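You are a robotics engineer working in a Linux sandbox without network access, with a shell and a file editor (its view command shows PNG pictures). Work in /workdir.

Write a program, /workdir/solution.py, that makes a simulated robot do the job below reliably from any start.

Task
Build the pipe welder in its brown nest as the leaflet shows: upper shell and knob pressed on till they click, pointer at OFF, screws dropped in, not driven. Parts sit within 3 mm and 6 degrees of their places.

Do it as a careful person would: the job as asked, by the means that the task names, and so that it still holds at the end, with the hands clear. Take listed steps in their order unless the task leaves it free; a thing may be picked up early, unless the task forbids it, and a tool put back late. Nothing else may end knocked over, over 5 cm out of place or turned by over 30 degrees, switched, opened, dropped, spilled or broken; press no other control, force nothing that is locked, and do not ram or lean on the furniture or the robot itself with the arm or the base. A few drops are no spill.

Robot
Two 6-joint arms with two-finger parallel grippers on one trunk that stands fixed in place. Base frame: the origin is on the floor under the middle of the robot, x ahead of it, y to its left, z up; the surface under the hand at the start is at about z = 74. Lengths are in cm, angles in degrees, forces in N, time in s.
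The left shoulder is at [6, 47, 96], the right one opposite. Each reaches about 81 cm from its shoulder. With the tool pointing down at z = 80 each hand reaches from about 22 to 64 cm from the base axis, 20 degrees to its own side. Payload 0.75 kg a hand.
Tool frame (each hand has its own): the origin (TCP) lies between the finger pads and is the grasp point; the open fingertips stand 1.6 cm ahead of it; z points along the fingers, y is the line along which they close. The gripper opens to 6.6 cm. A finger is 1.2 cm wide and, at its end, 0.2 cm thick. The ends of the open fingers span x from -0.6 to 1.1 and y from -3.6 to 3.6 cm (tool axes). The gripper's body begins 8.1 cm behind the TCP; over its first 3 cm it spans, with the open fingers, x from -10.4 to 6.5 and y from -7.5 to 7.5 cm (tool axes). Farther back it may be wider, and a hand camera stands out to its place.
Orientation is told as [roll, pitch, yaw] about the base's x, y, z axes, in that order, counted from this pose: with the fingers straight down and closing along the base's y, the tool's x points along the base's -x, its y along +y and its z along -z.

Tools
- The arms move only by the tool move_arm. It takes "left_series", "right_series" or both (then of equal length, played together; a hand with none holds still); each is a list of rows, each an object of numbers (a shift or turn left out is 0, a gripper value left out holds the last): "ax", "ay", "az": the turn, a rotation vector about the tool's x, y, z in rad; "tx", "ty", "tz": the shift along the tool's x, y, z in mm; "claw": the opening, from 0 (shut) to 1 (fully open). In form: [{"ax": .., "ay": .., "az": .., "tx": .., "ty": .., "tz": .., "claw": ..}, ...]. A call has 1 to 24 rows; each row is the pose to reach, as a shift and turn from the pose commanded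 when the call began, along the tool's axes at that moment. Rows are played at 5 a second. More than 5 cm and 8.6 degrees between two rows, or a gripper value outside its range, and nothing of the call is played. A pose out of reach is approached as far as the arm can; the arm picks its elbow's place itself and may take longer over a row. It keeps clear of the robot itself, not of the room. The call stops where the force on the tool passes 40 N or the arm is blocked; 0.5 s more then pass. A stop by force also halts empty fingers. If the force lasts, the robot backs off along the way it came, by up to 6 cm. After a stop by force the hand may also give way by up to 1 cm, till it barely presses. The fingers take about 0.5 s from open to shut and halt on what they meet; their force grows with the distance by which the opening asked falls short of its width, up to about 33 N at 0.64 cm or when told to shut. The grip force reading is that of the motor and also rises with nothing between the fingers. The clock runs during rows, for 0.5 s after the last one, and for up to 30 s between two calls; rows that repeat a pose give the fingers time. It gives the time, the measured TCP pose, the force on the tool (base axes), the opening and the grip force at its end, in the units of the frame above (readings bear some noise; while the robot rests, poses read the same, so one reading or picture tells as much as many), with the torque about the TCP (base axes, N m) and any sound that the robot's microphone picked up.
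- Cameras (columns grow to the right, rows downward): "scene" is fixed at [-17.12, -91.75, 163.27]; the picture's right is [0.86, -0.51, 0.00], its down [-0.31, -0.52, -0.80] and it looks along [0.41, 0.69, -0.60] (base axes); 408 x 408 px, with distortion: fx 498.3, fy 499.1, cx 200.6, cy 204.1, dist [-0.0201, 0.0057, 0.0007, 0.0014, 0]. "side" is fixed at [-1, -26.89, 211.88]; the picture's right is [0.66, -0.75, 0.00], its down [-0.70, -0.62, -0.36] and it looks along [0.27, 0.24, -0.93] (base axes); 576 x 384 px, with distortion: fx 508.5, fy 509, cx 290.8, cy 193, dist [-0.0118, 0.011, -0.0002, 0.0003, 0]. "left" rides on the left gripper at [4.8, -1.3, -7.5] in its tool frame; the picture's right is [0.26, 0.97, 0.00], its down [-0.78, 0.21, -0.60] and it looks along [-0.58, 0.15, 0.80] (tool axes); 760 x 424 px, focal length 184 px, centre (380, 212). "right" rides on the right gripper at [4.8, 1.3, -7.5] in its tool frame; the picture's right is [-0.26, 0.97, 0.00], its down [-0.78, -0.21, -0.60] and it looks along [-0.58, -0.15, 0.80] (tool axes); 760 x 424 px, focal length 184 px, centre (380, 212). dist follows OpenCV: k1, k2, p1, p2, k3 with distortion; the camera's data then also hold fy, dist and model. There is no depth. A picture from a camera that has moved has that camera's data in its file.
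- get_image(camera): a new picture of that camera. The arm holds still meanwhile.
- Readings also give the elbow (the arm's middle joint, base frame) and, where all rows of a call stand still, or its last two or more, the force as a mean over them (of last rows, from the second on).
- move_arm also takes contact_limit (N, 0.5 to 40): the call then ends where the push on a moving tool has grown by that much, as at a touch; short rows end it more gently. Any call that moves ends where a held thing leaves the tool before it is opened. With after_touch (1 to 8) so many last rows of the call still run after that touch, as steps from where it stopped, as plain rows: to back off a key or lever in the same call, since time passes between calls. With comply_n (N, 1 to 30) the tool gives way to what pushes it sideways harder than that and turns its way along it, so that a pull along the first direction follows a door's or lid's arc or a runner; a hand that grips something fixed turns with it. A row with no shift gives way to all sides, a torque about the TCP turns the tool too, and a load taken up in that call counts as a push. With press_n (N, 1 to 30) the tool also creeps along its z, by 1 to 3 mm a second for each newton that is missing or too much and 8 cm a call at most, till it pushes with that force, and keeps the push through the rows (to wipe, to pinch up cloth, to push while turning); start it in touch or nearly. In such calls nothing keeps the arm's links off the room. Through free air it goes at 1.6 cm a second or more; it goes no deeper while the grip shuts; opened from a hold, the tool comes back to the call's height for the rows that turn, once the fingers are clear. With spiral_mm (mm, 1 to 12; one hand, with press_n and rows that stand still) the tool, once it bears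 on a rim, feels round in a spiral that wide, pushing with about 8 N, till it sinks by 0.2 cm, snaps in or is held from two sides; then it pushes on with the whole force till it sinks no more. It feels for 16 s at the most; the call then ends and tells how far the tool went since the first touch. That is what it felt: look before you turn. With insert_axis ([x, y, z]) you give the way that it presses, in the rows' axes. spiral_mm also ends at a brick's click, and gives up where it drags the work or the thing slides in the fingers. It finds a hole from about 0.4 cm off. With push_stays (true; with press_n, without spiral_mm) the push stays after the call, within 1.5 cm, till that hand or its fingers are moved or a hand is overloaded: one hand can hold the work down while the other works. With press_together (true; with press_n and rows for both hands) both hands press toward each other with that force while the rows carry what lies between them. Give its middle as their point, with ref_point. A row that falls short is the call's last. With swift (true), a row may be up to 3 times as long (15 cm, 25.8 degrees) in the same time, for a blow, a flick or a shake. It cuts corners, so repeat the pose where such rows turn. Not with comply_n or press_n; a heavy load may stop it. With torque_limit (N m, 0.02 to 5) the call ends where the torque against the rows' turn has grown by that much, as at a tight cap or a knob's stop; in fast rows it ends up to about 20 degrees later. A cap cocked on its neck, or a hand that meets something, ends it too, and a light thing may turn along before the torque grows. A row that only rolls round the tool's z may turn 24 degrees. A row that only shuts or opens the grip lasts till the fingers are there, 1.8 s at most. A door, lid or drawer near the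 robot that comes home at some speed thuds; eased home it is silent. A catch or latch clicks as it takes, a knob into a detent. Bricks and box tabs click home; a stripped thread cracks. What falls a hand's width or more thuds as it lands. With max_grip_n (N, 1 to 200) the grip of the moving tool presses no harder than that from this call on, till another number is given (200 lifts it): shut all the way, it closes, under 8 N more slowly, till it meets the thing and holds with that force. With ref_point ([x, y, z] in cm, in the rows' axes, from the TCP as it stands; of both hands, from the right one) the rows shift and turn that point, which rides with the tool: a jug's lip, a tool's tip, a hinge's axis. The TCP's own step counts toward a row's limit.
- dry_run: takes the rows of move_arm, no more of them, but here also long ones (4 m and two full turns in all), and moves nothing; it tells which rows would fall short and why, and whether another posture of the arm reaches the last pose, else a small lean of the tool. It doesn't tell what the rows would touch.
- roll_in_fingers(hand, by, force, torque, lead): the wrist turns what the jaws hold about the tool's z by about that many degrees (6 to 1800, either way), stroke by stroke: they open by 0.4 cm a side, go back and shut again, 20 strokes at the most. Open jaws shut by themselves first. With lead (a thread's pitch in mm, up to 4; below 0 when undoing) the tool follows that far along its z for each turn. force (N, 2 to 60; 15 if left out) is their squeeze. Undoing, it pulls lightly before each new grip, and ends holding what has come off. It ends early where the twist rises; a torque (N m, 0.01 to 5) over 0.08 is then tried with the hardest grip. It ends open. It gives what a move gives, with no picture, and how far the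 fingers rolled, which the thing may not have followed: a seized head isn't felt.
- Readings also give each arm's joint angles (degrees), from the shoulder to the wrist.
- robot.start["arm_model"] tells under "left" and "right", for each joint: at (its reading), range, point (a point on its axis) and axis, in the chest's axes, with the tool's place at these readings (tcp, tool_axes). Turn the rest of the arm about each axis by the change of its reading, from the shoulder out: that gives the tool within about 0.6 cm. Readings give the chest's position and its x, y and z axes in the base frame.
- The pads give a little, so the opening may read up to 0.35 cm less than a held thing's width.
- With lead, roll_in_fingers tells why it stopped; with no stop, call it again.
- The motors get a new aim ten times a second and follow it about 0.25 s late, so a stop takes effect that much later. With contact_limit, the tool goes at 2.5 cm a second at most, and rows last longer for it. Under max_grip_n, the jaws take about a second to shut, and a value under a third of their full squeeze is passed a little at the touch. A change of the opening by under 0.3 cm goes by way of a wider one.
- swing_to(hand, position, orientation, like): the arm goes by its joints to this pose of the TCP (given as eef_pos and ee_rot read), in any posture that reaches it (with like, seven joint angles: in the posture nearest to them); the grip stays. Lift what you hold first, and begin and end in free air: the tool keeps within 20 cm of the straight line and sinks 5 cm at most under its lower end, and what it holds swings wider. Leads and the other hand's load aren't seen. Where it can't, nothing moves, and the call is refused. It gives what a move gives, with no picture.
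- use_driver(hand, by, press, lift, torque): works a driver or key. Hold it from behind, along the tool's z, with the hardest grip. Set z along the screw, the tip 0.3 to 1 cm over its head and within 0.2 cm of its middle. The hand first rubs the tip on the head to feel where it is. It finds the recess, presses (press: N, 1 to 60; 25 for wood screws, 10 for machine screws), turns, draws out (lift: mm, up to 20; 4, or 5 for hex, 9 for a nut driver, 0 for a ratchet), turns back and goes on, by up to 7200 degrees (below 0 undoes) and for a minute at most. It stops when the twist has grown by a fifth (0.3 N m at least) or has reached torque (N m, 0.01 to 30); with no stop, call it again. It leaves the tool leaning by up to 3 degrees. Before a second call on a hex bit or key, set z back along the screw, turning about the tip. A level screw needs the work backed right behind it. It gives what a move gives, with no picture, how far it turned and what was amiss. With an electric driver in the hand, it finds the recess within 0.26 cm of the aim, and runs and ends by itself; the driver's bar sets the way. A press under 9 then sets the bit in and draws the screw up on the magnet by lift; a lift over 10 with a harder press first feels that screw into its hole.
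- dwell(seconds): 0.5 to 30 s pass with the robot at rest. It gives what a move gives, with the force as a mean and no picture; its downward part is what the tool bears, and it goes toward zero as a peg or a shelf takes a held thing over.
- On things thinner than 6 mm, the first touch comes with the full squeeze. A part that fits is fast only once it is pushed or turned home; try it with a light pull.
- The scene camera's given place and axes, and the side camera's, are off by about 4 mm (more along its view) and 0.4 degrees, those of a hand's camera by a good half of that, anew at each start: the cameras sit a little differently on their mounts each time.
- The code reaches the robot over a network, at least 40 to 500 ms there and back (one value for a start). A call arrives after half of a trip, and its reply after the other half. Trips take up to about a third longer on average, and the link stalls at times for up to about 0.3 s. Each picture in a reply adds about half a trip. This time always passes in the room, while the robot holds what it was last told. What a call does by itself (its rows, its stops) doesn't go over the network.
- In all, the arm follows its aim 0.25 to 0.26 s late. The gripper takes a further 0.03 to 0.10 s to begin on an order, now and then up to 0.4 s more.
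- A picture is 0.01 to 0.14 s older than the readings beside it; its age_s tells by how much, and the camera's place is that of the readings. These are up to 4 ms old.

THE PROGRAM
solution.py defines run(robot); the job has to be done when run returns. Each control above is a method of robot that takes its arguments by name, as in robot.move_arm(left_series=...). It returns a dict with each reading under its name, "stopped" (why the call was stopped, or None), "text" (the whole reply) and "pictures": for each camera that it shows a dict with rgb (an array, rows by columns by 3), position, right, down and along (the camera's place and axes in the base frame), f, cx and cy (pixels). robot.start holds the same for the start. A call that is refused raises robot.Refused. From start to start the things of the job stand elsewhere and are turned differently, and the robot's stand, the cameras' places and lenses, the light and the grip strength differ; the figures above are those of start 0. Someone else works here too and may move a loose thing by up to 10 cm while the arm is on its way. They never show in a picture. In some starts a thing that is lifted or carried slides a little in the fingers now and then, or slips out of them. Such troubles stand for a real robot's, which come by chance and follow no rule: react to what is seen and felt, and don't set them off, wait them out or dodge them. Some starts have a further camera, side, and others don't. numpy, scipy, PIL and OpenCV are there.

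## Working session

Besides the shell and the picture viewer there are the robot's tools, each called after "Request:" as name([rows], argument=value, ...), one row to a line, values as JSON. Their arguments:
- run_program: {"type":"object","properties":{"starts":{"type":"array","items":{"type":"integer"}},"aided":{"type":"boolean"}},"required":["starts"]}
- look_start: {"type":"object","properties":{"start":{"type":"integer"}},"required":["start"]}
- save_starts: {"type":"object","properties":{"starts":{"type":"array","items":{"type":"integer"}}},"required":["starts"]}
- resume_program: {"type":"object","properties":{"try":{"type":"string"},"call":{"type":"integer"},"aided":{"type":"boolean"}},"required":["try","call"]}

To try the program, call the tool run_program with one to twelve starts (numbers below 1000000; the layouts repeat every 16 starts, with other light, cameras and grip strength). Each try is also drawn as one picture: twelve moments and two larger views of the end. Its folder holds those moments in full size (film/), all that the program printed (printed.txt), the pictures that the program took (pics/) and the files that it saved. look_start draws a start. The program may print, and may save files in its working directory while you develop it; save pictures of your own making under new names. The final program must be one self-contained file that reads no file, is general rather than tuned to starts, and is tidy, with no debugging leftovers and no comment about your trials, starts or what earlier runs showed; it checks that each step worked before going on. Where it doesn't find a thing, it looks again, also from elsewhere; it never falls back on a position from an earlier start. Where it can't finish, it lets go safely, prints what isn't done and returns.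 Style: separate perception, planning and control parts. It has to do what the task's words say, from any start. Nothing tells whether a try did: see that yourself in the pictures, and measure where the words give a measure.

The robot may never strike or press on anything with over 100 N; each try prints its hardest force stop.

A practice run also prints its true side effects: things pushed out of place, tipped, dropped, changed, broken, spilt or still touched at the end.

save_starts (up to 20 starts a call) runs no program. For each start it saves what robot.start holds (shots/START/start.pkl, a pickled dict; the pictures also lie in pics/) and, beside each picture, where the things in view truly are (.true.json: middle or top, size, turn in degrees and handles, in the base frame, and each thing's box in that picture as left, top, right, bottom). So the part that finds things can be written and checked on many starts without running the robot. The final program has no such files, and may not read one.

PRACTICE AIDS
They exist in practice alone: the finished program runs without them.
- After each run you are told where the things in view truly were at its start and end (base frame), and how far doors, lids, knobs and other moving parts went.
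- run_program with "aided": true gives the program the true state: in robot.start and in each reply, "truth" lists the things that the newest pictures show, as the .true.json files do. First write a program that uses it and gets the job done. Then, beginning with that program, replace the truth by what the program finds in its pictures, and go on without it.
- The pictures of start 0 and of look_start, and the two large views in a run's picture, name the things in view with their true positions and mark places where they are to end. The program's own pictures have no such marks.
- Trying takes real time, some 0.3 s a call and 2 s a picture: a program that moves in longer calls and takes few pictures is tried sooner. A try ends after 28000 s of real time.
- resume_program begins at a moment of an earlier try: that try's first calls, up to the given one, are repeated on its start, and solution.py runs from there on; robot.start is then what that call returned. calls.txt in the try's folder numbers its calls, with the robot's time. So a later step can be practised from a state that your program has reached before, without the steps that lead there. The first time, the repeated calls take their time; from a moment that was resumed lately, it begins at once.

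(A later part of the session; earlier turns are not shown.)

```bash
cd /workdir && cat src/h_plan.py src/dc_screw.py
```

```text
# ======================================================================================
# Planning: grasps, and ways to bring a part to its seat
# ======================================================================================


def finger_points(gap):
    """Points on the fingers, in the tool's frame."""
    points = []
    for rise in np.r_[np.arange(0, 2.5, 0.2), np.arange(2.5, 7.1, 0.75)]:
        inner, outer = gap / 2 + FINGER_TAPER * rise, gap / 2 + 0.2 + 0.43 * min(rise, 5.6)
        xs = np.linspace(-0.13 - 0.365 * rise, 0.84 + (0.2 if rise < 5 else 0.3) * rise, 5 + int(rise))
        points += [(x, sign * y, TIP_Z - rise) for x in xs for y in (inner, outer) for sign in (-1, 1)]
    return np.array(points)


BODY_POINTS = np.array([(x, y, z) for z in (-8.1, -11.1, -15.0) for x, half in (
    (-10.4, 3.0), (-8.0, 3.0), (-5.5, 3.0), (-3.0, 7.5), (0.0, 7.5), (3.0, 7.5), (4.8, 3.5), (6.5, 3.5))
                        for y in np.linspace(-half, half, 7)])
BODY_GUARD = np.array([(9.1, 0, -9), (-6, 0, -9)] + [(x, side * y, -9) for side in (-1, 1)
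                                                     for x, y in ((0, 10.7), (7, 7.5), (-4.5, 7.5))])
STAND_EDGE = 15.2
BENCH_EDGE = -19.0
LEANS = (0, 8, -8, 16, -16, 24, -24, 32, -32, 40, -38, 46, -44, 52)
OPENING, LETTING_GO = 0.9, 0.36
DETOUR = 20.0


class Grasp:
    """A way to hold a part: hand is the tool's pose in the part's frame."""

    def __init__(self, cost, point, yaw, width, lean, back, spare):
        self.cost, self.point, self.width, self.lean, self.spare = cost, np.array(point, float), width, lean, spare
        self.hand = pose(point) @ turn("z", yaw - 90) @ DOWN @ turn("y", -lean) @ pose(-TIP - back * UP)

    def gap(self, twist=0.0):
        """The opening with which the fingers come down."""
        return min(self.width + OPENING + abs(twist) / 40, FULL_GAP)

    def twisted(self, place, twist):
        """The pose into which the closing fingers turn a part."""
        pivot = apply(place, self.point)
        return pose(pivot) @ turn("z", twist) @ pose(-pivot) @ place


def grasps_of(kind, upright=True):
    leans = LEANS if upright else LEANS + (90, -90, 70, -70, 110, -110, 136, -136, 128, -128, 142, -142)
    if kind.screw and upright:
        leans = [lean for lean in leans if lean >= 0]
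    return [Grasp(3 * rank + 12 * back + kind.big * max(0, abs(lean) - 20), point, yaw + flip, width, lean,
                  back - kind.depth, rank >= len(kind.grips))
            for rank, (point, yaw, width) in enumerate(kind.grips + kind.spare) for flip in (0, 180) for lean in leans
            for back in ((0,) if upright else (0, 0.2, 0.35))]


def tool_lean(tool):
    return 180 - lean_of(tool)


class Judge:
    """Rates poses of a hand among the things on the bench. Lower is better; None means impossible."""

    def __init__(self, relief):
        self.relief = relief
        self._fingers = {}

    def fingers_room(self, tool, gap, margin):
        gap = round(gap, 1)
        if gap not in self._fingers:
            self._fingers[gap] = finger_points(gap)
        return self.relief.room(apply(tool, self._fingers[gap]), margin)

    def widest(self, tool, width):
        """How wide there is room to open the fingers round a part."""
        spare = next((spare for spare in (1.2, 0.9, 0.7, 0.5) if self.fingers_room(tool, width + spare, 0.1) > 0), LETTING_GO)
        return min(width + spare, FULL_GAP)

    def opening(self, tool, least):
        """The opening with which the fingers best come down round a part."""
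        spare = next((spare for spare in (0.9, 0.6, 0.3) if self.fingers_room(tool, least + spare, 0.4) > 0), 0)
        return min(least + spare, FULL_GAP)

    def reach(self, arm, tool, lift):
        chain = arm.chain
        if chain.stretch(tool) < -4:
            return None
        for height in (lift, 0):
            joints = arm.calibration.joints(shifted(tool, height * UP))
            read = chain.forward(joints)
            if not chain.reaches(read, 0.7) or apply(read, BODY_GUARD)[:, 0].min() < STAND_EDGE:
                return None
        return (4 * max(0.0, 2.5 - chain.stretch(read)) + 1.5 * max(0.0, joints[1] - 65)
                + 0.2 * max(0.0, abs(joints[5]) - 140) + 0.5 * max(0.0, 30 - joints[4]))

    def hand(self, arm, tool, gap, lift, sink=0.0):
        """sink: how much higher than planned the hand may let go."""
        if tool[2, 2] > -0.56 or abs(tool[2, 1]) > 0.45:
            return None
        cost = self.reach(arm, tool, lift)
        if cost is None or self.relief.room(apply(tool, BODY_POINTS), 0.6) < 0.3:
            return None
        for margin, penalty in ((0.4, 0), (0.2, 4), (0.1, 10), (0.0, 25)):
            if self.fingers_room(tool, gap, margin) + sink > 0.02:
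                return cost + penalty + 40 * abs(tool[2, 1])
        return None

    def best(self, arm, hand, places, gap, lift, lean_cost, sink=0.0):
        """The cost and the best of some poses of a part that look alike."""
        rated = []
        for place in places:
            tool = place @ hand
            cost = self.hand(arm, tool, gap, lift, sink)
            if cost is not None:
                spun = abs(arm.chain.solve(tool)[5])
                rated.append((cost + lean_cost * tool_lean(tool) + 0.01 * spun, place))
        return min(rated, key=lambda item: item[0]) if rated else (None, None)

    def vantage(self, arm, point, distance, slope, spun, gap):
        """A free pose from which the camera has a point in view; slope tells how obliquely."""
        bearing = arm.chain.bearing(point)
        options = itertools.product(range(-20, 57, 4), range(-90, 91, 15), (0, 3, 6), (0, 2, 4, 6))
        for lean, swivel, farther, outward in sorted(options, key=lambda item: np.abs(item) @ (0.1, 0.05, 0.7, 0.7)):
            tool = turn("z", bearing) @ turn("y", -lean) @ turn("z", spun + swivel) @ DOWN
            aim = [4.8 - slope * (distance + farther), 0, distance + farther - 7.5]
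            tool = shifted(tool, point + [outward, 0, 0] - apply(tool, aim))
            cost = self.reach(arm, tool, 0)
            if cost is not None and cost < 3 and self.relief.room(apply(tool, BODY_POINTS), 1.5) > 1.5 and \
                    self.fingers_room(tool, gap, 1.0) > 1:
                return tool
        return None

    def pressing(self, arms, point):
        """The arm and the pose with which shut fingertips best press on a point, or None."""
        rated = []
        for arm, lean in itertools.product(arms, LEANS[:9]):
            hand = Grasp(0, (0, 0, 0.5 * abs(np.sin(np.radians(lean)))), 0, 0, lean, 0, False).hand
            cost, place = self.best(arm, hand, [flat_pose(*point, yaw) for yaw in range(0, 360, 20)], 0, 3.0, 0.5, 0.2)
            if cost is not None:
                rated.append((cost, arm, place @ hand))
        return min(rated, key=lambda item: item[0])[1:] if rated else None


class Move:
    """One pick and place: the arm, the grasp, and the part's pose before and after.

    twist: how far the closing fingers turn the part.
    """

    def __init__(self, cost, arm, grasp, start, twist, goal=None, to_seat=False):
        self.cost, self.arm, self.grasp, self.start, self.twist = cost, arm, grasp, start, twist
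        self.goal, self.to_seat = goal, to_seat

    def ending(self, cost, goal, to_seat):
        return Move(self.cost + cost, self.arm, self.grasp, self.start, self.twist, goal, to_seat)


def cheapest(moves):
    return min((move for move in moves if move is not None), key=lambda move: move.cost, default=None)


class Planner:
    """Finds the next move for a part: straight to its seat, or to a free spot from which that is easier.

    Grasps like those that have failed count as dearer.
    """

    def __init__(self, scene, arms, name, failed=()):
        self.scene, self.arms, self.name, self.kind = scene, arms, name, KINDS[name]
        self.judge = Judge(scene.relief(without=[name]))
        self.place = scene.places[name]
        self.grasps = grasps_of(self.kind, lean_of(self.place) < 45)
        for grasp, other in itertools.product(self.grasps, failed):
            grasp.cost += (other.width == grasp.width) * (10 if abs(other.lean - grasp.lean) < 10 else 5)
        seats = [scene.seat(name) @ twist for twist in self.kind.alike()]
        self.endings = []
        for arm, grasp in itertools.product(arms, self.grasps):
            cost, goal = self.judge.best(arm, grasp.hand, seats, grasp.width + LETTING_GO, self.kind.entry + 1.5, 0.35,
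                                         min(0.3, self.kind.entry / 2))
            if cost is not None and not (grasp.spare and self.kind.stands):
                self.endings.append((cost + 2 * DETOUR * grasp.spare, arm, grasp, goal))
        self.endings.sort(key=lambda item: item[0] + item[2].cost)

    def pick(self, arm, grasp, place, twists=(0,)):
        for twist in twists:
            starts = [place @ alike for alike in self.kind.alike(True)]
            turned = [grasp.twisted(start, twist) for start in starts] if twist else starts
            cost, best = self.judge.best(arm, grasp.hand, turned, grasp.gap(twist), 3.0, 0.2)
            if cost is not None:
                start = next(start for start, other in zip(starts, turned) if other is best)
                return Move(cost + grasp.cost + abs(twist), arm, grasp, start, twist)
        return None

    def picks(self, place, count, twists=(0,)):
        moves = [self.pick(arm, grasp, place, twists) for arm, grasp in itertools.product(self.arms, self.grasps)]
        return sorted(filter(None, moves), key=lambda move: move.cost)[:count]

    def put(self, picks, spots):
        """The best move that sets the part down in one of some poses."""
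        rated = [(pick, self.judge.best(pick.arm, pick.grasp.hand, spots, pick.grasp.gap(), 3.0, 0.2)) for pick in picks]
        return cheapest(pick.ending(cost + DETOUR, spot, False) for pick, (cost, spot) in rated if cost is not None)

    def direct(self, place):
        best = None
        for cost, arm, grasp, goal in self.endings:
            if best is not None and cost + grasp.cost >= best.cost:
                break
            pick = self.pick(arm, grasp, place)
            best = cheapest([best, pick and pick.ending(cost, goal, True)])
        return best

    def free_spots(self, side, near):
        """Poses of the part on one of its sides, on level ground with room round them, nearest to a point first."""
        kind, relief = self.kind, self.judge.relief
        side = shifted(side, -apply(side, kind.middle) * [1, 1, 0] - apply(side, kind.skin)[:, 2].min() * UP)
        body = np.unique(np.round(apply(side, kind.skin) * [2, 2, 0]) / 2, axis=0)
        base = body * (0.6 if kind.big else 2.0)
        grid = np.array(list(itertools.product(np.arange(-36, 39, 2.0), np.arange(-15, 12, 2.0), [0.0])))
        grid[:, 2] = relief.height(apply(self.scene.station, grid), 0.0)[0]
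        for x, y, level in grid[np.argsort(np.linalg.norm(apply(self.scene.station, grid) - near, axis=1))]:
            for yaw in range(0, 360, 30) if level < 1.1 else ():
                spot = flat_pose(x, y, level, yaw)
                points, spot = apply(spot, body), self.scene.station @ spot
                if points[:, 1].min() > BENCH_EDGE + 1 and points[:, 0].max() < 40 and \
                        relief.room(apply(spot, body), 0.8 if kind.big else 1.8) > -0.1 and \
                        relief.height(apply(spot, base), 0.0)[0].min() > level - 0.1:
                    yield spot @ side

    def detour(self, to_beat, twists=(0,)):
        """The best move to an upright pose from which the part can go to its seat."""
        picks = self.picks(self.place, None, twists)
        picks = [pick for pick in picks if abs(pick.grasp.lean) < 56][:14]
        if not picks or not self.endings:
            return None
        best, floor = None, DETOUR + picks[0].cost + self.endings[0][0]
        for count, spot in enumerate(self.free_spots(pose(), self.place[:3, 3]) if floor < to_beat else ()):
            way = 0.05 * length(spot[:3, 3] - self.place[:3, 3]) + 0.01 * count
            if floor + way + 2 >= to_beat:
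                break
            move = self.put(picks, [spot])
            onward = self.direct(spot) if move is not None and move.cost + way < to_beat else None
            if onward is not None and move.cost + onward.cost + way < to_beat:
                best, to_beat = move, move.cost + onward.cost + way
        return best

    def turn_round(self):
        """A move that lays a fallen part so that it can then be stood up, or taken to its seat."""
        picks = self.picks(self.place, 30)
        sides = [side for side, _ in self.kind.sides() if 45 < lean_of(side) < 135]
        if lean_of(self.place) < 135:
            sides = [min(sides, key=lambda side: length(side[2, :3] - self.place[2, :3]))]
        if self.kind.turns == ROUND:
            sides = [side @ alike for side in sides for alike in self.kind.alike()[::2]]
        standing = [grasp for grasp in self.grasps if 36 < abs(grasp.lean) < 56]
        for side in sides if picks else ():
            handy = picks[0].arm.chain.shoulder * [1, 0.6, 0] + [32, 0, BENCH_Z]
            for spot in itertools.islice(self.free_spots(side, handy), 240):
                move = self.put(picks, [spot])
                if move is not None and not self.kind.stands:
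                    if self.direct(spot):
                        return move
                elif move is not None:
                    onward = filter(None, (self.pick(move.arm, grasp, spot) for grasp in standing))
                    upright = [shifted(turn("z", yaw), apply(spot, self.kind.middle) * [1, 1, 0]
                                       + apply(spot, self.kind.skin)[:, 2].min() * UP) for yaw in range(0, 360, 30)]
                    if self.put(list(onward), upright):
                        return move
        return None

    def put_back(self, move, held):
        """A move that stands a held part on the bench, with the hand turned as it was meant to be if need be."""
        for hand in (inverse(held), move.grasp.hand):
            for spot in itertools.islice(self.free_spots(pose(), self.place[:3, 3]), 600):
                if self.judge.hand(move.arm, spot @ hand, move.grasp.gap(), 3.0) is not None:
                    return Move(0, move.arm, move.grasp, self.place, 0, spot @ hand @ held)
        return Move(0, move.arm, move.grasp, self.place, 0, move.start @ move.grasp.hand @ held)

    def next_move(self):
        if not self.kind.stands:
            return self.direct(self.place) or (self.turn_round() if lean_of(self.place) > 45 else None)
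        if lean_of(self.place) > 45:
            return self.detour(np.inf) or self.turn_round()
        direct = self.direct(self.place)
        return self.detour(np.inf if direct is None else direct.cost) or direct or self.detour(np.inf, (14, -14, 28, -28))


class RodSight:
    """A thin held part in some pictures. The fingers hide most of its edges, so it is found by its two ends,
    which stay put in the pictures while the ground moves.

    head and end tell how far its upper and lower ends lie from where they are expected, across the picture
    and up along the part. place is its expected pose in the last view.
    """

    STEP = 0.025
    HEAD = PIVOT = np.array([0.0, 0.0, 2.56])

    def __init__(self, views, place):
        self.views, self.place = views, place
        ray = unit(apply(place, self.HEAD / 2) - views[-1].eye)
        across = unit(np.cross(place[:3, 2], ray))
        self.axes = np.array([across, np.cross(ray, across)])
        self.slant = float(place[:3, 2] @ self.axes[1])
        self.head, self.end = np.zeros((2, 2))
        self.head_noise = self.end_noise = 1.0

    def _colours(self, point, offsets):
        pixels = self.views[-1].project(apply(self.place, point) + offsets @ self.axes)
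        return np.array([view.colours(pixels) for view in self.views])

    def pose(self, doubt, closing):
        """The part's likeliest pose, if its tip may have swung by so much since it was last measured."""
        pivot = apply(self.place, self.PIVOT)
        information = belief(0.06, np.degrees(doubt / self.PIVOT[2])) + np.outer(*[np.r_[closing, 0, 0, 0] / 0.02] * 2)
        pull = np.zeros(6)
        for point, offset, noise in ((self.HEAD, self.head, self.head_noise), (np.zeros(3), self.end, self.end_noise)):
            rows = np.c_[self.axes, np.cross(apply(self.place, point) - pivot, self.axes)] / noise
            information, pull = information + rows.T @ rows, pull + rows.T @ offset / noise
        return nudged(self.place @ pose(self.PIVOT), np.linalg.solve(information, pull)) @ pose(-self.PIVOT)


class ScrewSight(RodSight):
    """A held screw. It mirrors what is round it, so only its shape tells. sunk: how much of it a hole hides."""

    def __init__(self, views, place, sunk=0.0):
        super().__init__(views, place)
        self.head, contrast = self._find_head()
        self.head_noise = 0.012 / np.clip(contrast, 0.01, 0.3)
        self.end, contrast = self._find_end(sunk)
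        self.end_noise = 0.004 / np.clip(contrast, 0.01, 0.12)

    def _find_head(self):
        """The head shows as a dark oval, with light above it and on both sides of the shank."""
        size = np.array([0.29, 0.29 * np.sqrt(1 - self.slant ** 2) + 0.11 * self.slant])
        rim = np.array([about_z(np.radians(angle))[:2, 0] * size for angle in (70, 90, 110, 230, 310)])
        rises = np.arange(-0.3, 0.31, self.STEP)
        shifts = np.c_[0 * rises, rises][:, None]
        inside, outside = (np.log(self._colours(self.HEAD, shifts + rim + grow * unit(rim)).mean(3) + 25)
                           for grow in (-0.07, 0.07))
        scores = np.clip(outside - inside, -0.6, 0.6).mean((0, 2)) - 2 * rises ** 2
        return shifts[scores.argmax(), 0], float(scores.max())

    def _find_end(self, sunk):
        """The shank shows as a band that is unlike what lies to either side of it."""
        span = (self.HEAD[2] - sunk) * self.slant + self.head[1]
        rises, sides = np.arange(max(span - 0.6, 0.1), -1.0, -self.STEP), np.arange(-0.7, 0.71, self.STEP)
        middles = np.stack(np.broadcast_arrays(sides[:, None] * (1 - rises / max(span, 0.7)), rises), -1)
        left, *inner, right = (self._colours(sunk * UP, middles + [side, 0]) for side in (-0.23, -0.09, 0, 0.09, 0.23))
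        between = right - left
        shares = np.clip(np.sum((inner - left) * between, -1) / (np.sum(between ** 2, -1) + 1), 0, 1)
        unlike = np.linalg.norm(inner - left - shares[..., None] * between, axis=-1)
        band = np.sqrt(unlike / (np.linalg.norm(left + right, axis=-1) / 2 + 40)).mean(0).min(0)
        level = np.maximum(0.16, 0.62 * np.percentile(band[:, rises > 0], 40, axis=1).max())
        sums = np.cumsum(np.tanh(2.5 * (band / level - 1)) + 0.3 * (band / level - 1), 1) * self.STEP
        scores = sums - 0.4 * (rises - self.head[1]) ** 2 - 0.2 * sides[:, None] ** 2
        side, end = np.unravel_index(scores.argmax(), scores.shape)
        return middles[side, end], float(band[side, max(end - 12, 0):end + 1].mean() - band[side, end:end + 12].mean())


class StemSight(RodSight):
    """A held indicator. Its ends are where its hue stops."""

    HEAD, PIVOT = np.array([0.0, 0.0, 2.8]), np.array([0.0, 0.0, 1.95])

    def __init__(self, views, place, kind):
        super().__init__(views, place)
        extent = (apply(place, kind.shape.corners()) - apply(place, self.PIVOT)) @ self.axes[1]
        rises = np.arange(extent.min() - 1.0, extent.max() + 0.6, self.STEP)
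        offsets = np.stack(np.broadcast_arrays(np.array([-0.12, 0, 0.12])[:, None], rises), -1)
        colours, channel = self._colours(self.PIVOT, offsets), int(np.argmax(kind.colours[0]))
        rest = np.delete(colours, channel, -1).max(-1) * (1.25 if channel == 0 else 1.0)
        hue = (colours[..., channel] - rest) / (colours.sum(-1) + 40)
        hue = hue.max(1).min(0)
        own = np.median(hue[np.abs(rises) < 0.2])
        if own > 0.06:
            votes = np.clip(hue / own - 0.55, -0.25, 0.25) * self.STEP
            sums = np.cumsum(votes)
            head = rises[(sums - 0.1 * (rises - extent.max()) ** 2).argmax()] - extent.max() + 0.04
            end = rises[(sums + 0.05 * (rises - extent.min()) ** 2).argmin()] - extent.min() - 0.13
            if abs(end) > 0.2:
                self.head, self.end, self.head_noise, self.end_noise = np.array([0, head]), np.array([0, end]), 0.15, 0.08
```

```bash
cd /workdir && cat src/i_look.py src/d_scene.py; cat dev/lg.py dev/rs.py dev/rd.py
```

```text
# ======================================================================================
# The job: looking round
# ======================================================================================

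CRUISE = BENCH_Z + 8.0
PARKED = {"left": flat_pose(28, 45, 100, -5) @ DOWN, "right": flat_pose(28, -45, 100, 5) @ DOWN}
OUTER_SIDE = {"left": -1, "right": 1}
ROUNDS = {"left": [(-12, -11), (-27, -11), (-42, -11), (-42, 3), (-28, 10), (-13, 8)],
          "right": [(5, -11), (20, -11), (35, -11), (35, 3), (20, 3), (4, 3), (4, 15), (19, 16), (35, 15), (31, 26)]}
LOOK_ALIKE = ["lamp keeper", "rocker switch", "mains inlet", "pointer knob"]


class Lookout:
    """Takes the hands' cameras round, and keeps the scene up to date."""

    def __init__(self, robot):
        self.robot, self.sounds = robot, []
        self.arms = [Arm(robot, side, self.sounds) for side in ("left", "right")]
        self.scene, self.active = None, None

    def use(self, arm):
        """Parks the other arm."""
        for other in self.arms:
            if other is not arm and self.active is not arm:
                self.park(other)
        self.active = arm

    def park(self, arm):
        if length((arm.tool - PARKED[arm.side])[:3, 3]) > 4:
            arm.travel(PARKED[arm.side], cruise=CRUISE + 3)

    def look(self, arm, load=None):
        """A view from a hand's camera, placed by the station."""
        picture, view = arm.look()
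        if load is None and arm.camera.mount_views < 4 and arm.gap > 1:
            arm.camera.learn_mount(picture, arm.gap)
            view = arm.camera.view(picture, arm.gap)
        view.bare = view.hidden
        if load is not None:
            view.cover(load.kind.shape.moved(view.tool @ load.held), 5)
        scene = self.scene
        others = join([BENCH_TOP.moved(scene.station)] + scene.solids([load.name] if load else []))
        fit = arm.camera.locate(view, STATION, scene.station, others)
        view.placed = fit.support > 0.4
        note("look", arm.side, "%.2f" % fit.support, fit.count, difference(arm.calibration.tool(view.joints), view.tool))
        return view

    def visit(self, arm, point, distance, slope=0.14, spun=0.0, gap=FULL_GAP):
        """A list with the view of a point from a distance; it is empty if the arm can't get there."""
        tool = Judge(self.scene.relief()).vantage(arm, point, distance, slope, spun, gap)
        if tool is None:
            return []
        self.use(arm)
        arm.travel(tool, gap, CRUISE)
        return [self.look(arm)]

    def find_station(self):
        """Finds the station with the fixed cameras, or else with those of the hands."""
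        pictures = self.robot.start["pictures"]
        fixed = [camera for camera in pictures if camera not in OUTER_SIDE]
        station, match = find_station([pictures[camera] for camera in fixed])
        if match < 0.25:
            for arm in self.arms:
                self.park(arm)
            station, match = find_station([self.robot.get_image(camera=camera)["pictures"][camera] for camera in pictures])
        if match < 0.15:
            raise Mishap("the nest isn't in sight")
        self.scene = Scene(station)

    def calibrate(self, arm):
        """Shows a hand's camera the station from several sides."""
        side = OUTER_SIDE[arm.side]
        arm.camera.learn_mount(self.robot.start["pictures"][arm.side], arm.gap)
        for attempt in range(3):
            views = []
            for x, y, distance, spun, gap in ((9, 0, 28, 0, FULL_GAP), (9, -2, 21, 50, 4), (18, 0, 18, -50, 2.5),
                                              (9, 2, 17, -100 * side, 1.5)):
                point = apply(self.scene.station, [side * x, y - 3 * attempt, 1])
                views += self.visit(arm, point, distance, spun=spun + 20 * attempt, gap=gap)
            if sum(view.placed for view in views) >= 3:
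                return views
            arm.calibration.forget()
        raise Mishap("the %s camera doesn't make out the station" % arm.side)

    def make_round(self, arm, points):
        return [view for x, y in points
                for view in self.visit(arm, apply(self.scene.station, [x, y, 1]), 21, spun=25 * OUTER_SIDE[arm.side])]

    def prepare(self):
        """Finds the station, the leaflet and the parts."""
        self.find_station()
        views = []
        for arm in self.arms:
            views += self.calibrate(arm) + self.make_round(arm, ROUNDS[arm.side][:6])
        self.scene.leaflet = find_leaflet(views, self.scene.station)
        views += self.make_round(self.arms[1], ROUNDS["right"][6:])
        self.take_stock(views, self.scene.loose())

    def take_stock(self, views, names, near=None, reach=0.0):
        found = Stock(self.scene, views, names).take(names, near, reach) if views else {}
        for name, finding in found.items():
            note("found", name, "sc %.1f q %.2f sup %.2f" % (finding.score, finding.quality, finding.fit.support), apply(inverse(self.scene.station), apply(finding.place, KINDS[name].middle)), "yaw %.0f lean %.0f" % (yaw_of(finding.place), lean_of(finding.place)), fit=finding.fit)
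            self.scene.places[name] = finding.place
        return found

    def arms_near(self, point):
        """Both arms, the handier one first."""
        return sorted(self.arms, key=lambda arm: length(point - arm.chain.shoulder) - 8 * (arm is self.active))

    def inspect(self, name):
        """Looks closely at where a part was last seen. Tells whether it is there."""
        scene, kind, point = self.scene, KINDS[name], self.scene.middle(name)
        views = []
        for arm in self.arms_near(point):
            for spun in () if views else sorted((-45, 45), key=lambda angle: abs(angle - arm.joints[5])):
                views += self.visit(arm, point, 19 if kind.big else 14, 0.3 if kind.big else 0.5, spun)
        if not views:
            return False
        standing = next((self.standing(name, views, place) for place in scene.stands(name)
                         if length(apply(place, kind.middle) - point) < 3), None)
        names = [other for other in LOOK_ALIKE if other in scene.loose()] if name in LOOK_ALIKE else [name]
        found = Stock(scene, views, names).assign(names, point, 0.6 * kind.radius + 1, name)
        for other, finding in found.items():
            note("close", other, "sc %.1f q %.2f sup %.2f" % (finding.score, finding.quality, finding.fit.support), difference(scene.places.get(other, pose()), finding.place), "lean %.0f" % lean_of(finding.place), fit=finding.fit)
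            scene.places[other] = finding.place
        if standing and standing.plausible and (name not in found or standing.fit.support > 0.7 * found[name].fit.support):
            scene.places[name] = standing.place
            return True
        return name in found

    def search(self, name, near):
        """Looks for a part round a point, then all over the bench. Tells whether it was found."""
        scene = self.scene
        scene.places.pop(name, None)
        if near is not None:
            x, y, _ = apply(inverse(scene.station), near)
            points = [(x, y)] + [(np.clip(x + dx, -48, 40), np.clip(y + dy, -13, 26)) for dx, dy in circle(0, 0, 8, 4)]
            views = self.make_round(self.arms_near(near)[0], points)
            names = [other for other in scene.loose()
                     if other not in scene.places or length(scene.middle(other) - near) < 16]
            if name in self.take_stock(views, names, near, 16):
                return True
        views = [view for arm in self.arms for view in self.make_round(arm, ROUNDS[arm.side])]
        return name in self.take_stock(views, scene.loose())

    def locate(self, name, handled):
        """Makes sure of a part's pose. Tells whether it was found."""
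        scene, kind = self.scene, KINDS[name]
        if not handled and scene.at_home(name):
            return True
        near = scene.middle(name) if name in scene.places else None
        if near is not None and self.inspect(name):
            return True
        for place in scene.stands(name) if handled else ():
            if near is None or length(apply(place, kind.middle) - near) > 3:
                scene.places[name] = place
                if self.inspect(name):
                    return True
        return any(self.search(name, point) and self.inspect(name) for point in (near, None))

    def measure(self, name, views, place, shift, turning, expected=None):
        """The fit of a part near a pose, give or take a shift and a turn."""
        kind = KINDS[name]
        middle = apply(place, kind.middle)
        prior = carried(belief(shift, turning), place[:3, 3] - middle)
        reach = int(np.clip(np.max(shift) * 25, 4, 10))
        fit = Fit(views, kind.shape, place, prior, self.scene.backdrop([name], middle), (reach, max(3, reach // 2), 3, 2),
                  3.0 if kind.big else 2.0, expected)
        note("measure", name, "%.2f" % fit.support, fit.count, difference(place, fit.place), fit=fit)
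        return fit

    def spot(self, name, views, place):
        """What some views show round a pose of a part, set against all else that is there."""
        kind, scene = KINDS[name], self.scene
        ground = Relief(scene.station, [(BENCH_TOP + STATION).moved(scene.station)] + scene.solids([name]))
        middle = apply(place, kind.middle)
        return Spot(middle, [Evidence(view, ground) for view in views], ground, scene.backdrop([name], middle),
                    kind.radius + 0.3)

    def standing(self, name, views, place):
        """The finding of a part in or over one of its stands, or None if the views don't show that place."""
        spot = self.spot(name, views, place)
        found = spot.standing(name, place) if spot.patches else None
        note("standing", name, *(["sc %.1f q %.2f sup %.2f" % (found.score, found.quality, found.fit.support), difference(place, found.place), found.plausible] if found else []), fit=found and found.fit)
        return found

    def shows(self, name, view, place):
        """How well a view's colours bear out a part in a pose, from -1 to 1."""
        spot = self.spot(name, [view], place)
        if not spot.patches:
            return 0.0
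        explained, _, area = spot.best_shift(KINDS[name], place, np.zeros((1, 3)), 1500, spot.backdrop)
        note("shows", name, "%.2f of %.1f" % (explained / max(area, 0.1), area))
        return explained / max(area, 0.1)

    def find_shell(self, view):
        """Refines the place of what is built so far, by the shell that shows most. It has some play in its nest."""
        scene = self.scene
        name = "upper shell" if "upper shell" in scene.seated else "lower shell"
        fit = self.measure(name, [view], scene.places[name], [0.08, 0.08, 0.04], [0.15, 0.15, 0.7],
                           scene.seat("lower shell") @ KINDS[name].seat)
        if fit.support > 0.25:
            scene.seat_part(name, fit.place)


class Relief:
    """The height and the colour of everything on the bench, on a grid in the station's frame."""

    CELL = 0.1
    CORNER = np.array([-62.0, -32.0])
    SIZE = (1240, 760)

    def __init__(self, station, solids):
        self.station, self.to_station = station, inverse(station)
        solid = join(solids).moved(self.to_station)
        self.tops, self.colours = np.r_[0, solid.faces[..., 2].max(1).clip(0)], np.r_[[(0, 0, 0)], solid.colours]
        self.faces = np.zeros(self.SIZE[::-1], np.uint16)
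        cells = np.rint((solid.faces[..., :2] - self.CORNER) / self.CELL * 8).astype(np.int32)
        for face in np.argsort(self.tops[1:]):
            cv2.fillConvexPoly(self.faces, cells[face], int(face + 1), cv2.LINE_8, 3)
        self.heights = self.tops.astype(np.float32)[self.faces]
        self._grown = {}

    def picture(self, view):
        """The colours that a view should show (black where they aren't known), and where it shows side walls."""
        lens = np.array([[view.focal[0], 0, view.centre[0]], [0, view.focal[1], view.centre[1]], [0, 0, 1]])
        seen, levels = np.zeros(view.hidden.shape, np.uint16), np.zeros(view.hidden.shape, np.float32)
        for level in np.arange(0, min(self.tops.max(), 6.0), 0.2):
            plane = np.c_[self.station[:3, :2] * self.CELL, apply(self.station, np.r_[self.CORNER, level]) - view.eye]
            faces = cv2.warpPerspective(self.faces, lens @ view.camera[:3, :3].T @ plane, tuple(map(int, view.size)),
                                        flags=cv2.INTER_NEAREST)
            hit = (self.tops > level - 0.05)[faces]
            seen[hit], levels[hit] = faces[hit], level
        seen[view.rays(view.pixels())[..., 2] > -0.2] = 0
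        return self.colours.astype(np.float32)[seen], self.tops[seen] > levels + 0.18

    def height(self, points, margin):
        """The greatest height within a margin round each point, and the points' own heights."""
        if margin not in self._grown:
            size = 2 * int(round(margin / self.CELL)) + 1
            disc = cv2.getStructuringElement(cv2.MORPH_ELLIPSE if margin < 1 else cv2.MORPH_RECT, (size, size))
            self._grown[margin] = cv2.dilate(self.heights, disc)
        local = apply(self.to_station, points)
        cells = np.clip(np.rint((local[:, :2] - self.CORNER) / self.CELL).astype(int), 0, np.array(self.SIZE) - 1)
        return self._grown[margin][cells[:, 1], cells[:, 0]], local[:, 2]

    def room(self, points, margin):
        """How far some points could sink before one of them met something."""
        below, own = self.height(points, margin)
        return float((own - below).min())


def settle(kind, place, ground, bias=(0, 0, 0)):
    """The pose in which a part comes to rest on the ground: flat, or tipped over a step.

    bias shifts its centre of weight.
    """
    for step in range(3):
        points, centre = apply(place, kind.skin), apply(place, kind.middle)
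        below, own = ground.height(points, 0.0)
        if np.ptp(below) < 0.1 and step == 0:
            return shifted(place, (below - own).max() * UP)
        near = below - own > (below - own).max() - 1.2
        levers = (points[near] - centre - bias)[:, :2]
        limit = 0.1 if kind.big else 0.22
        lift, *slope = linprog([1, 0, 0], -np.c_[np.ones(len(levers)), levers], (own - below)[near],
                               bounds=[(None, None), (-limit, limit), (-limit, limit)]).x
        pivot = centre + bias
        place = pose(pivot + lift * UP, spin([slope[1], -slope[0], 0])) @ pose(-pivot) @ place
        if length(slope) < 0.03:
            break
    return place


class Scene:
    """Where the station and the parts are, as far as that is known."""

    def __init__(self, station):
        self.station = station
        self.leaflet = station @ flat_pose(-2, 18, 0)
        self.places = {name: station @ kind.home for name, kind in KINDS.items() if kind.home is not None}
        self.seated = []

    def shell(self):
        return self.places["lower shell"] if "lower shell" in self.seated else self.station @ SHELL_IN_NEST

    def seat(self, name):
        return (self.station @ SHELL_IN_NEST if name == "lower shell" else self.shell()) @ KINDS[name].seat

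    def seat_part(self, name, place=None):
        """Notes a part as seated. If its place was measured, all that is built moves with it."""
        self.places[name] = self.seat(name)
        self.seated += [] if name in self.seated else [name]
        if place is not None:
            self.places.update({other: place @ inverse(KINDS[name].seat) @ KINDS[other].seat for other in self.seated})

    def loose(self):
        """The parts that lie about, or whose places aren't known."""
        return [name for name, kind in KINDS.items() if name not in self.seated and not self.at_home(name)]

    def at_home(self, name):
        home = KINDS[name].home
        return home is not None and name in self.places and length((self.station @ home - self.places[name])[:3, 3]) < 0.6

    def in_seat(self, name):
        """Whether a part sits in its seat. One with a catch rests a little high until it is pressed."""
        kind = KINDS[name]
        aside, lift, turned = kind.offset(self.places[name], self.seat(name))
        return aside < 0.28 and lift < (0.45 if kind.buttons else 0.28) and turned < (6 if kind.big else 9)

    def over_seat(self, name):
        """Whether a part has gone part of the way into its seat."""
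        aside, lift, turned = KINDS[name].offset(self.places[name], self.seat(name))
        return aside < 0.45 and lift < 1.6 and turned < (13 if KINDS[name].big else 22)

    def stands(self, name):
        """The poses in which something holds a part: its seat, and its holder if it has one."""
        return [self.seat(name)] + ([] if KINDS[name].home is None else [self.station @ KINDS[name].home])

    def middle(self, name):
        return apply(self.places[name], KINDS[name].middle)

    def solids(self, without=(), near=None, radius=12.0):
        return [KINDS[name].shape.moved(place) for name, place in self.places.items() if name not in without
                and (near is None or length(self.middle(name) - near) < radius + KINDS[name].radius)]

    def backdrop(self, without=(), near=None, radius=6.0):
        """What may stand before or behind a part."""
        return join([(BENCH_TOP + STATION).moved(self.station)] + self.solids(without, near, radius))

    def relief(self, without=()):
        return Relief(self.station, [STATION.moved(self.station), LEAFLET_ROOM.moved(self.leaflet)]
                      + self.solids(without))
import sys,re
# lg.py run_start part [maxlines] [skip]
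run,part=sys.argv[1:3]; mx=int(sys.argv[3]) if len(sys.argv)>3 else 60; skip=int(sys.argv[4]) if len(sys.argv)>4 else 0; on=False; n=0
for l in open('/workdir/runs/%s/log.txt'%run.replace('_','_start')):
    w=l.split()
    if len(w)>3 and w[2]=='ATTEMPT' and ' '.join(w[3:]).startswith(part): on=True
    if on and not (len(w)>2 and w[2]=='look' and float(w[4])>.45):
        n+=1
        if skip<n<=mx+skip: print(l.rstrip()[:210])
    if on and len(w)>2 and w[2]=='STEP': break
from lib import *
# rs.py run c0 c1 : readings + the screw nearest to the tip
run=sys.argv[1].replace('_','_start'); s=int(run.split('start')[1]); St=inverse(station_pose(s)); n=-1; h='right'; tip=None
for k,kw,o in replies(run):
    if o is None: continue
    n+=1
    if n>int(sys.argv[3]): break
    if k=='move_arm': h='left' if 'left_series' in kw else 'right'; rows=kw[h+'_series']; d='%dr claw=%s'%(len(rows),'%.2f'%(6.6*rows[-1]['claw']) if 'claw' in rows[-1] else '-'); tip=apply(tool_of(o,h),TIP)
    else: continue
    if n<int(sys.argv[2]): continue
    t=o.get('truth') or []; t=t['things'] if isinstance(t,dict) else t
    x=min((x for x in t if x['name']=='shell screw'),key=lambda x:length(x['centre']-tip))
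    print(n,d,apply(St,tip).round(2),'gap',o[h+'_finger_gap'],o[h+'_grip_force'],'F',o[h+'_contact_force'],apply(St,x['centre']).round(2),'t',x['tilt'],'dz %.1f'%(x['centre'][2]-tip[2]))
from lib import *
# rd.py run c0 c1 names... : readings + truth
run=sys.argv[1].replace('_','_start'); s=int(run.split('start')[1]); St=inverse(station_pose(s)); n=-1; h='right'
for k,kw,o in replies(run):
    if o is None: continue
    n+=1
    if n>int(sys.argv[3]): break
    if n<int(sys.argv[2]): continue
    if k=='move_arm': h='left' if 'left_series' in kw else 'right'; rows=kw[h+'_series']; d='%dr claw=%s'%(len(rows),'%.2f'%(6.6*rows[-1]['claw']) if 'claw' in rows[-1] else '-')
    else: d=k
    t=o.get('truth') or []; t=t['things'] if isinstance(t,dict) else t
    print(n,d,*([apply(St,apply(tool_of(o,h),TIP)).round(2),'gap',o[h+'_finger_gap'],o[h+'_grip_force'],'F',o[h+'_contact_force']] if h+'_finger_gap' in o else []),*['%s %s y%d t%d'%(x['name'][:4],apply(St,x['centre']).round(2),wrap(x['yaw']+90),x['tilt']) for x in t if x['name'].startswith(tuple(sys.argv[4:]))])
```

```bash
cd /workdir && python dev/lg.py 026_37 "screw 3" 50; echo; python dev/lg.py 026_39 "screw 5" 50; grep -n "screw" src/b_shapes.py src/da_station.py src/f_eye.py
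```

```text
1018 c625 ATTEMPT screw 3 0
1018 c625 PLAN screw 3 right 0.55 32 0 True 18.77
1028 c628 measure screw 3 0.36 46 [0.1 -0.1 -0.0|0.0 -0.0 0.0] #131
1034 c631 near screw 3 2.35 [0.03 0.06 -0.05] 3.80
1035 c632 STOPPED stopped in row 1 (right hand): the force on the tool passed its limit at 40 N (the readings are from after the
1035 c632 MISHAP stopped in row 1 (right hand): the force on the tool passed its limit at 40 N (the readings are from after the stop); the commanded pose is now the measured one
1035 c632 ATTEMPT screw 3 1
1047 c639 standing screw 3 sc 0.7 q 0.28 sup 0.50 [-0.9 0.8 0.3|10.1 0.0 0.0] True #132
1047 c639 PLAN screw 3 right 0.55 16 0 True 28.13
1052 c641 measure screw 3 0.35 42 [-0.0 -0.1 0.3|-0.3 0.6 0.1] #133
1060 c645 near screw 3 2.35 [0.03 -0.05 0.01] 2.30
1061 c646 grip screw 3 0.45 25.60 6.70
1064 c647 STOPPED stopped in row 7 (right hand): the held thing left the tool; the commanded pose is now the measured one
1064 c647 MISHAP stopped in row 7 (right hand): the held thing left the tool; the commanded pose is now the measured one
1064 c647 ATTEMPT screw 3 2
1082 c657 standing screw 3 sc 0.2 q -0.66 sup 0.28 [-0.9 0.8 0.8|23.6 23.6 0.0] True #134
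1082 c657 MISHAP no hand can take the screw 3 as it lies
1082 c657 ATTEMPT screw 3 3
1093 c662 standing screw 3 sc 0.2 q -0.64 sup 0.29 [-0.9 0.9 0.7|23.4 23.5 0.0] True #135
1093 c662 MISHAP no hand can take the screw 3 as it lies
1093 c662 ATTEMPT screw 3 4
1104 c667 standing screw 3 sc 0.2 q -0.63 sup 0.24 [-0.9 0.9 0.7|23.4 23.7 0.1] False #136
1115 c671 standing screw 3 sc 0.6 q 0.35 sup 0.44 [-1.0 0.8 0.5|10.9 -0.0 0.1] True #137
1115 c671 PLAN screw 3 right 0.55 16 0 True 36.72
1120 c673 measure screw 3 0.32 43 [0.1 -0.1 0.0|-0.5 -0.2 -0.0] #138
1122 c674 near screw 3 2.35 [-0.02 0.04 0.05] 3.10
1124 c675 grip screw 3 0.48 13.40 3.90
1126 c677 look right 0.11 840 [0.0 0.0 0.0|0.0 0.0 0.0]
1126 c677 MISHAP the screw 3 slipped out
1126 c677 ATTEMPT screw 3 5
1127 c678 STOPPED stopped in row 1 (right hand): the held thing left the tool; the commanded pose is now the measured one
1127 c678 MISHAP stopped in row 1 (right hand): the held thing left the tool; the commanded pose is now the measured one
1127 c678 ATTEMPT screw 3 6
1144 c688 standing screw 3 sc 0.1 q -0.63 sup 0.20 [-0.9 0.9 0.8|23.5 23.6 0.0] False #139
1155 c692 standing screw 3 sc 0.6 q 0.15 sup 0.44 [1.5 -0.6 4.2|9.2 -7.7 0.1] True #140
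1155 c692 PLAN screw 3 right 0.55 16 0 True 37.77
1160 c694 measure screw 3 0.35 45 [-0.1 0.1 -0.0|0.6 0.4 0.1] #141
1168 c698 near screw 3 2.35 [0.12 0.15 0.08] 2.10
1170 c699 grip screw 3 0.48 13.70 3.10
1172 c700 STOPPED stopped in row 7 (right hand): the held thing left the tool; the commanded pose is now the measured one
1172 c700 MISHAP stopped in row 7 (right hand): the held thing left the tool; the commanded pose is now the measured one
1172 c700 TRUTH screw 3 [1.12 5.00 -0.06] yaw 1 tilt 0
1172 c700 STEP screw 3 False cpu 118.04

1248 c766 ATTEMPT screw 5 0
1248 c766 PLAN screw 5 right 0.55 24 0 True 14.77
1252 c768 look right 0.41 516 [0.1 0.2 0.2|0.0 -0.0 -0.0]
1252 c768 measure screw 5 0.39 42 [0.1 -0.1 0.0|0.0 0.0 0.0] #145
1260 c772 near screw 5 2.35 [-0.08 -0.07 -0.13] 2.30
1262 c773 STOPPED stopped in row 1 (right hand): the held thing left the tool; the commanded pose is now the measured one
1262 c773 MISHAP stopped in row 1 (right hand): the held thing left the tool; the commanded pose is now the measured one
1262 c773 ATTEMPT screw 5 1
1274 c780 look right 0.41 473 [0.0 -0.1 0.1|0.0 -0.0 0.0]
1274 c780 standing screw 5 sc 0.4 q 0.26 sup 0.32 [2.5 0.5 0.5|15.1 -14.6 0.1] True #146
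1274 c780 PLAN screw 5 right 0.55 0 0 True 12.42
1279 c782 look right 0.41 550 [0.0 -0.3 0.4|-0.0 -0.0 -0.0]
1279 c782 measure screw 5 0.32 37 [-0.0 -0.0 0.1|0.5 0.7 0.2] #147
1284 c785 near screw 5 2.35 [0.01 0.01 -0.03] 2.50
1286 c786 grip screw 5 0.48 20.60 4.60
1288 c788 look right 0.43 575 [-0.1 -0.3 0.2|-0.0 -0.0 -0.0]
1289 c789 STOPPED stopped in row 2 (right hand): the held thing left the tool; the commanded pose is now the measured one
1289 c789 MISHAP stopped in row 2 (right hand): the held thing left the tool; the commanded pose is now the measured one
1289 c789 ATTEMPT screw 5 2
1300 c795 look right 0.38 495 [0.0 0.0 0.0|0.0 0.0 0.0]
1300 c795 standing screw 5 sc 0.4 q 0.45 sup 0.27 [2.2 0.2 0.4|15.9 -15.5 0.0] True #148
1300 c795 PLAN screw 5 right 0.55 0 0 True 20.53
1304 c797 look right 0.43 533 [-0.1 -0.2 0.2|-0.0 -0.0 -0.0]
1304 c797 measure screw 5 0.30 35 [-0.0 -0.0 0.1|-0.5 0.1 -0.1] #149
1310 c800 near screw 5 2.35 [0.04 0.01 -0.08] 1.90
1312 c801 grip screw 5 0.36 11.80 -0.10
1315 c802 STOPPED stopped in row 7 (right hand): the force on the tool passed its limit at 40 N (the readings are from after the
1315 c802 MISHAP stopped in row 7 (right hand): the force on the tool passed its limit at 40 N (the readings are from after the stop); the commanded pose is now the measured one
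1315 c802 ATTEMPT screw 5 3
1316 c803 STOPPED stopped in row 6 (right hand): the force on the tool passed its limit at 40 N (the readings are from after the
1316 c803 MISHAP stopped in row 6 (right hand): the force on the tool passed its limit at 40 N (the readings are from after the stop); the commanded pose is now the measured one
1316 c803 ATTEMPT screw 5 4
1318 c804 STOPPED stopped in row 5 (right hand): the force on the tool passed its limit at 40 N (the readings are from after the
1318 c804 MISHAP stopped in row 5 (right hand): the force on the tool passed its limit at 40 N (the readings are from after the stop); the commanded pose is now the measured one
1318 c804 ATTEMPT screw 5 5
1320 c805 STOPPED stopped in row 8 (right hand): the held thing left the tool; the commanded pose is now the measured one
1320 c805 MISHAP stopped in row 8 (right hand): the held thing left the tool; the commanded pose is now the measured one
1320 c805 ATTEMPT screw 5 6
1331 c811 standing screw 5 sc 0.4 q 0.16 sup 0.32 [3.2 0.8 5.1|24.1 -22.1 0.4] True #150
1331 c811 PLAN screw 5 right 0.55 0 0 True 32.63
1336 c813 measure screw 5 0.19 38 [0.1 -0.2 -0.0|0.1 0.1 0.1] #151
1336 c813 shows screw 5 0.09 of 0.4
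1336 c813 MISHAP the screw 5 isn't where it was
1336 c813 TRUTH screw 5 [-10.01 1.45 -0.06] yaw 0 tilt 0
1336 c813 STEP screw 5 False cpu 118.05
src/b_shapes.py:36:def plate(bounds, colour, screw_colour):
src/b_shapes.py:40:    heads = [decal(circle(x, y, 0.4, 10), top + 0.05, screw_colour)
src/b_shapes.py:181:    "screw": lathe([(0.15, 0), (0.15, 2.5), (0.275, 2.5), (0.275, 2.62), (0.17, 2.72)], STEEL, 10),
src/b_shapes.py:209:        self.big, self.screw, self.stem = self.radius > 4, shape == "screw", shape.endswith("indicator")
src/b_shapes.py:267:KINDS.update({"screw %d" % (number + 1): Kind("screw", hole + (1.86,), 1.95, ROUND, [((0, 0, 2.56), 0, 0.55)],
```

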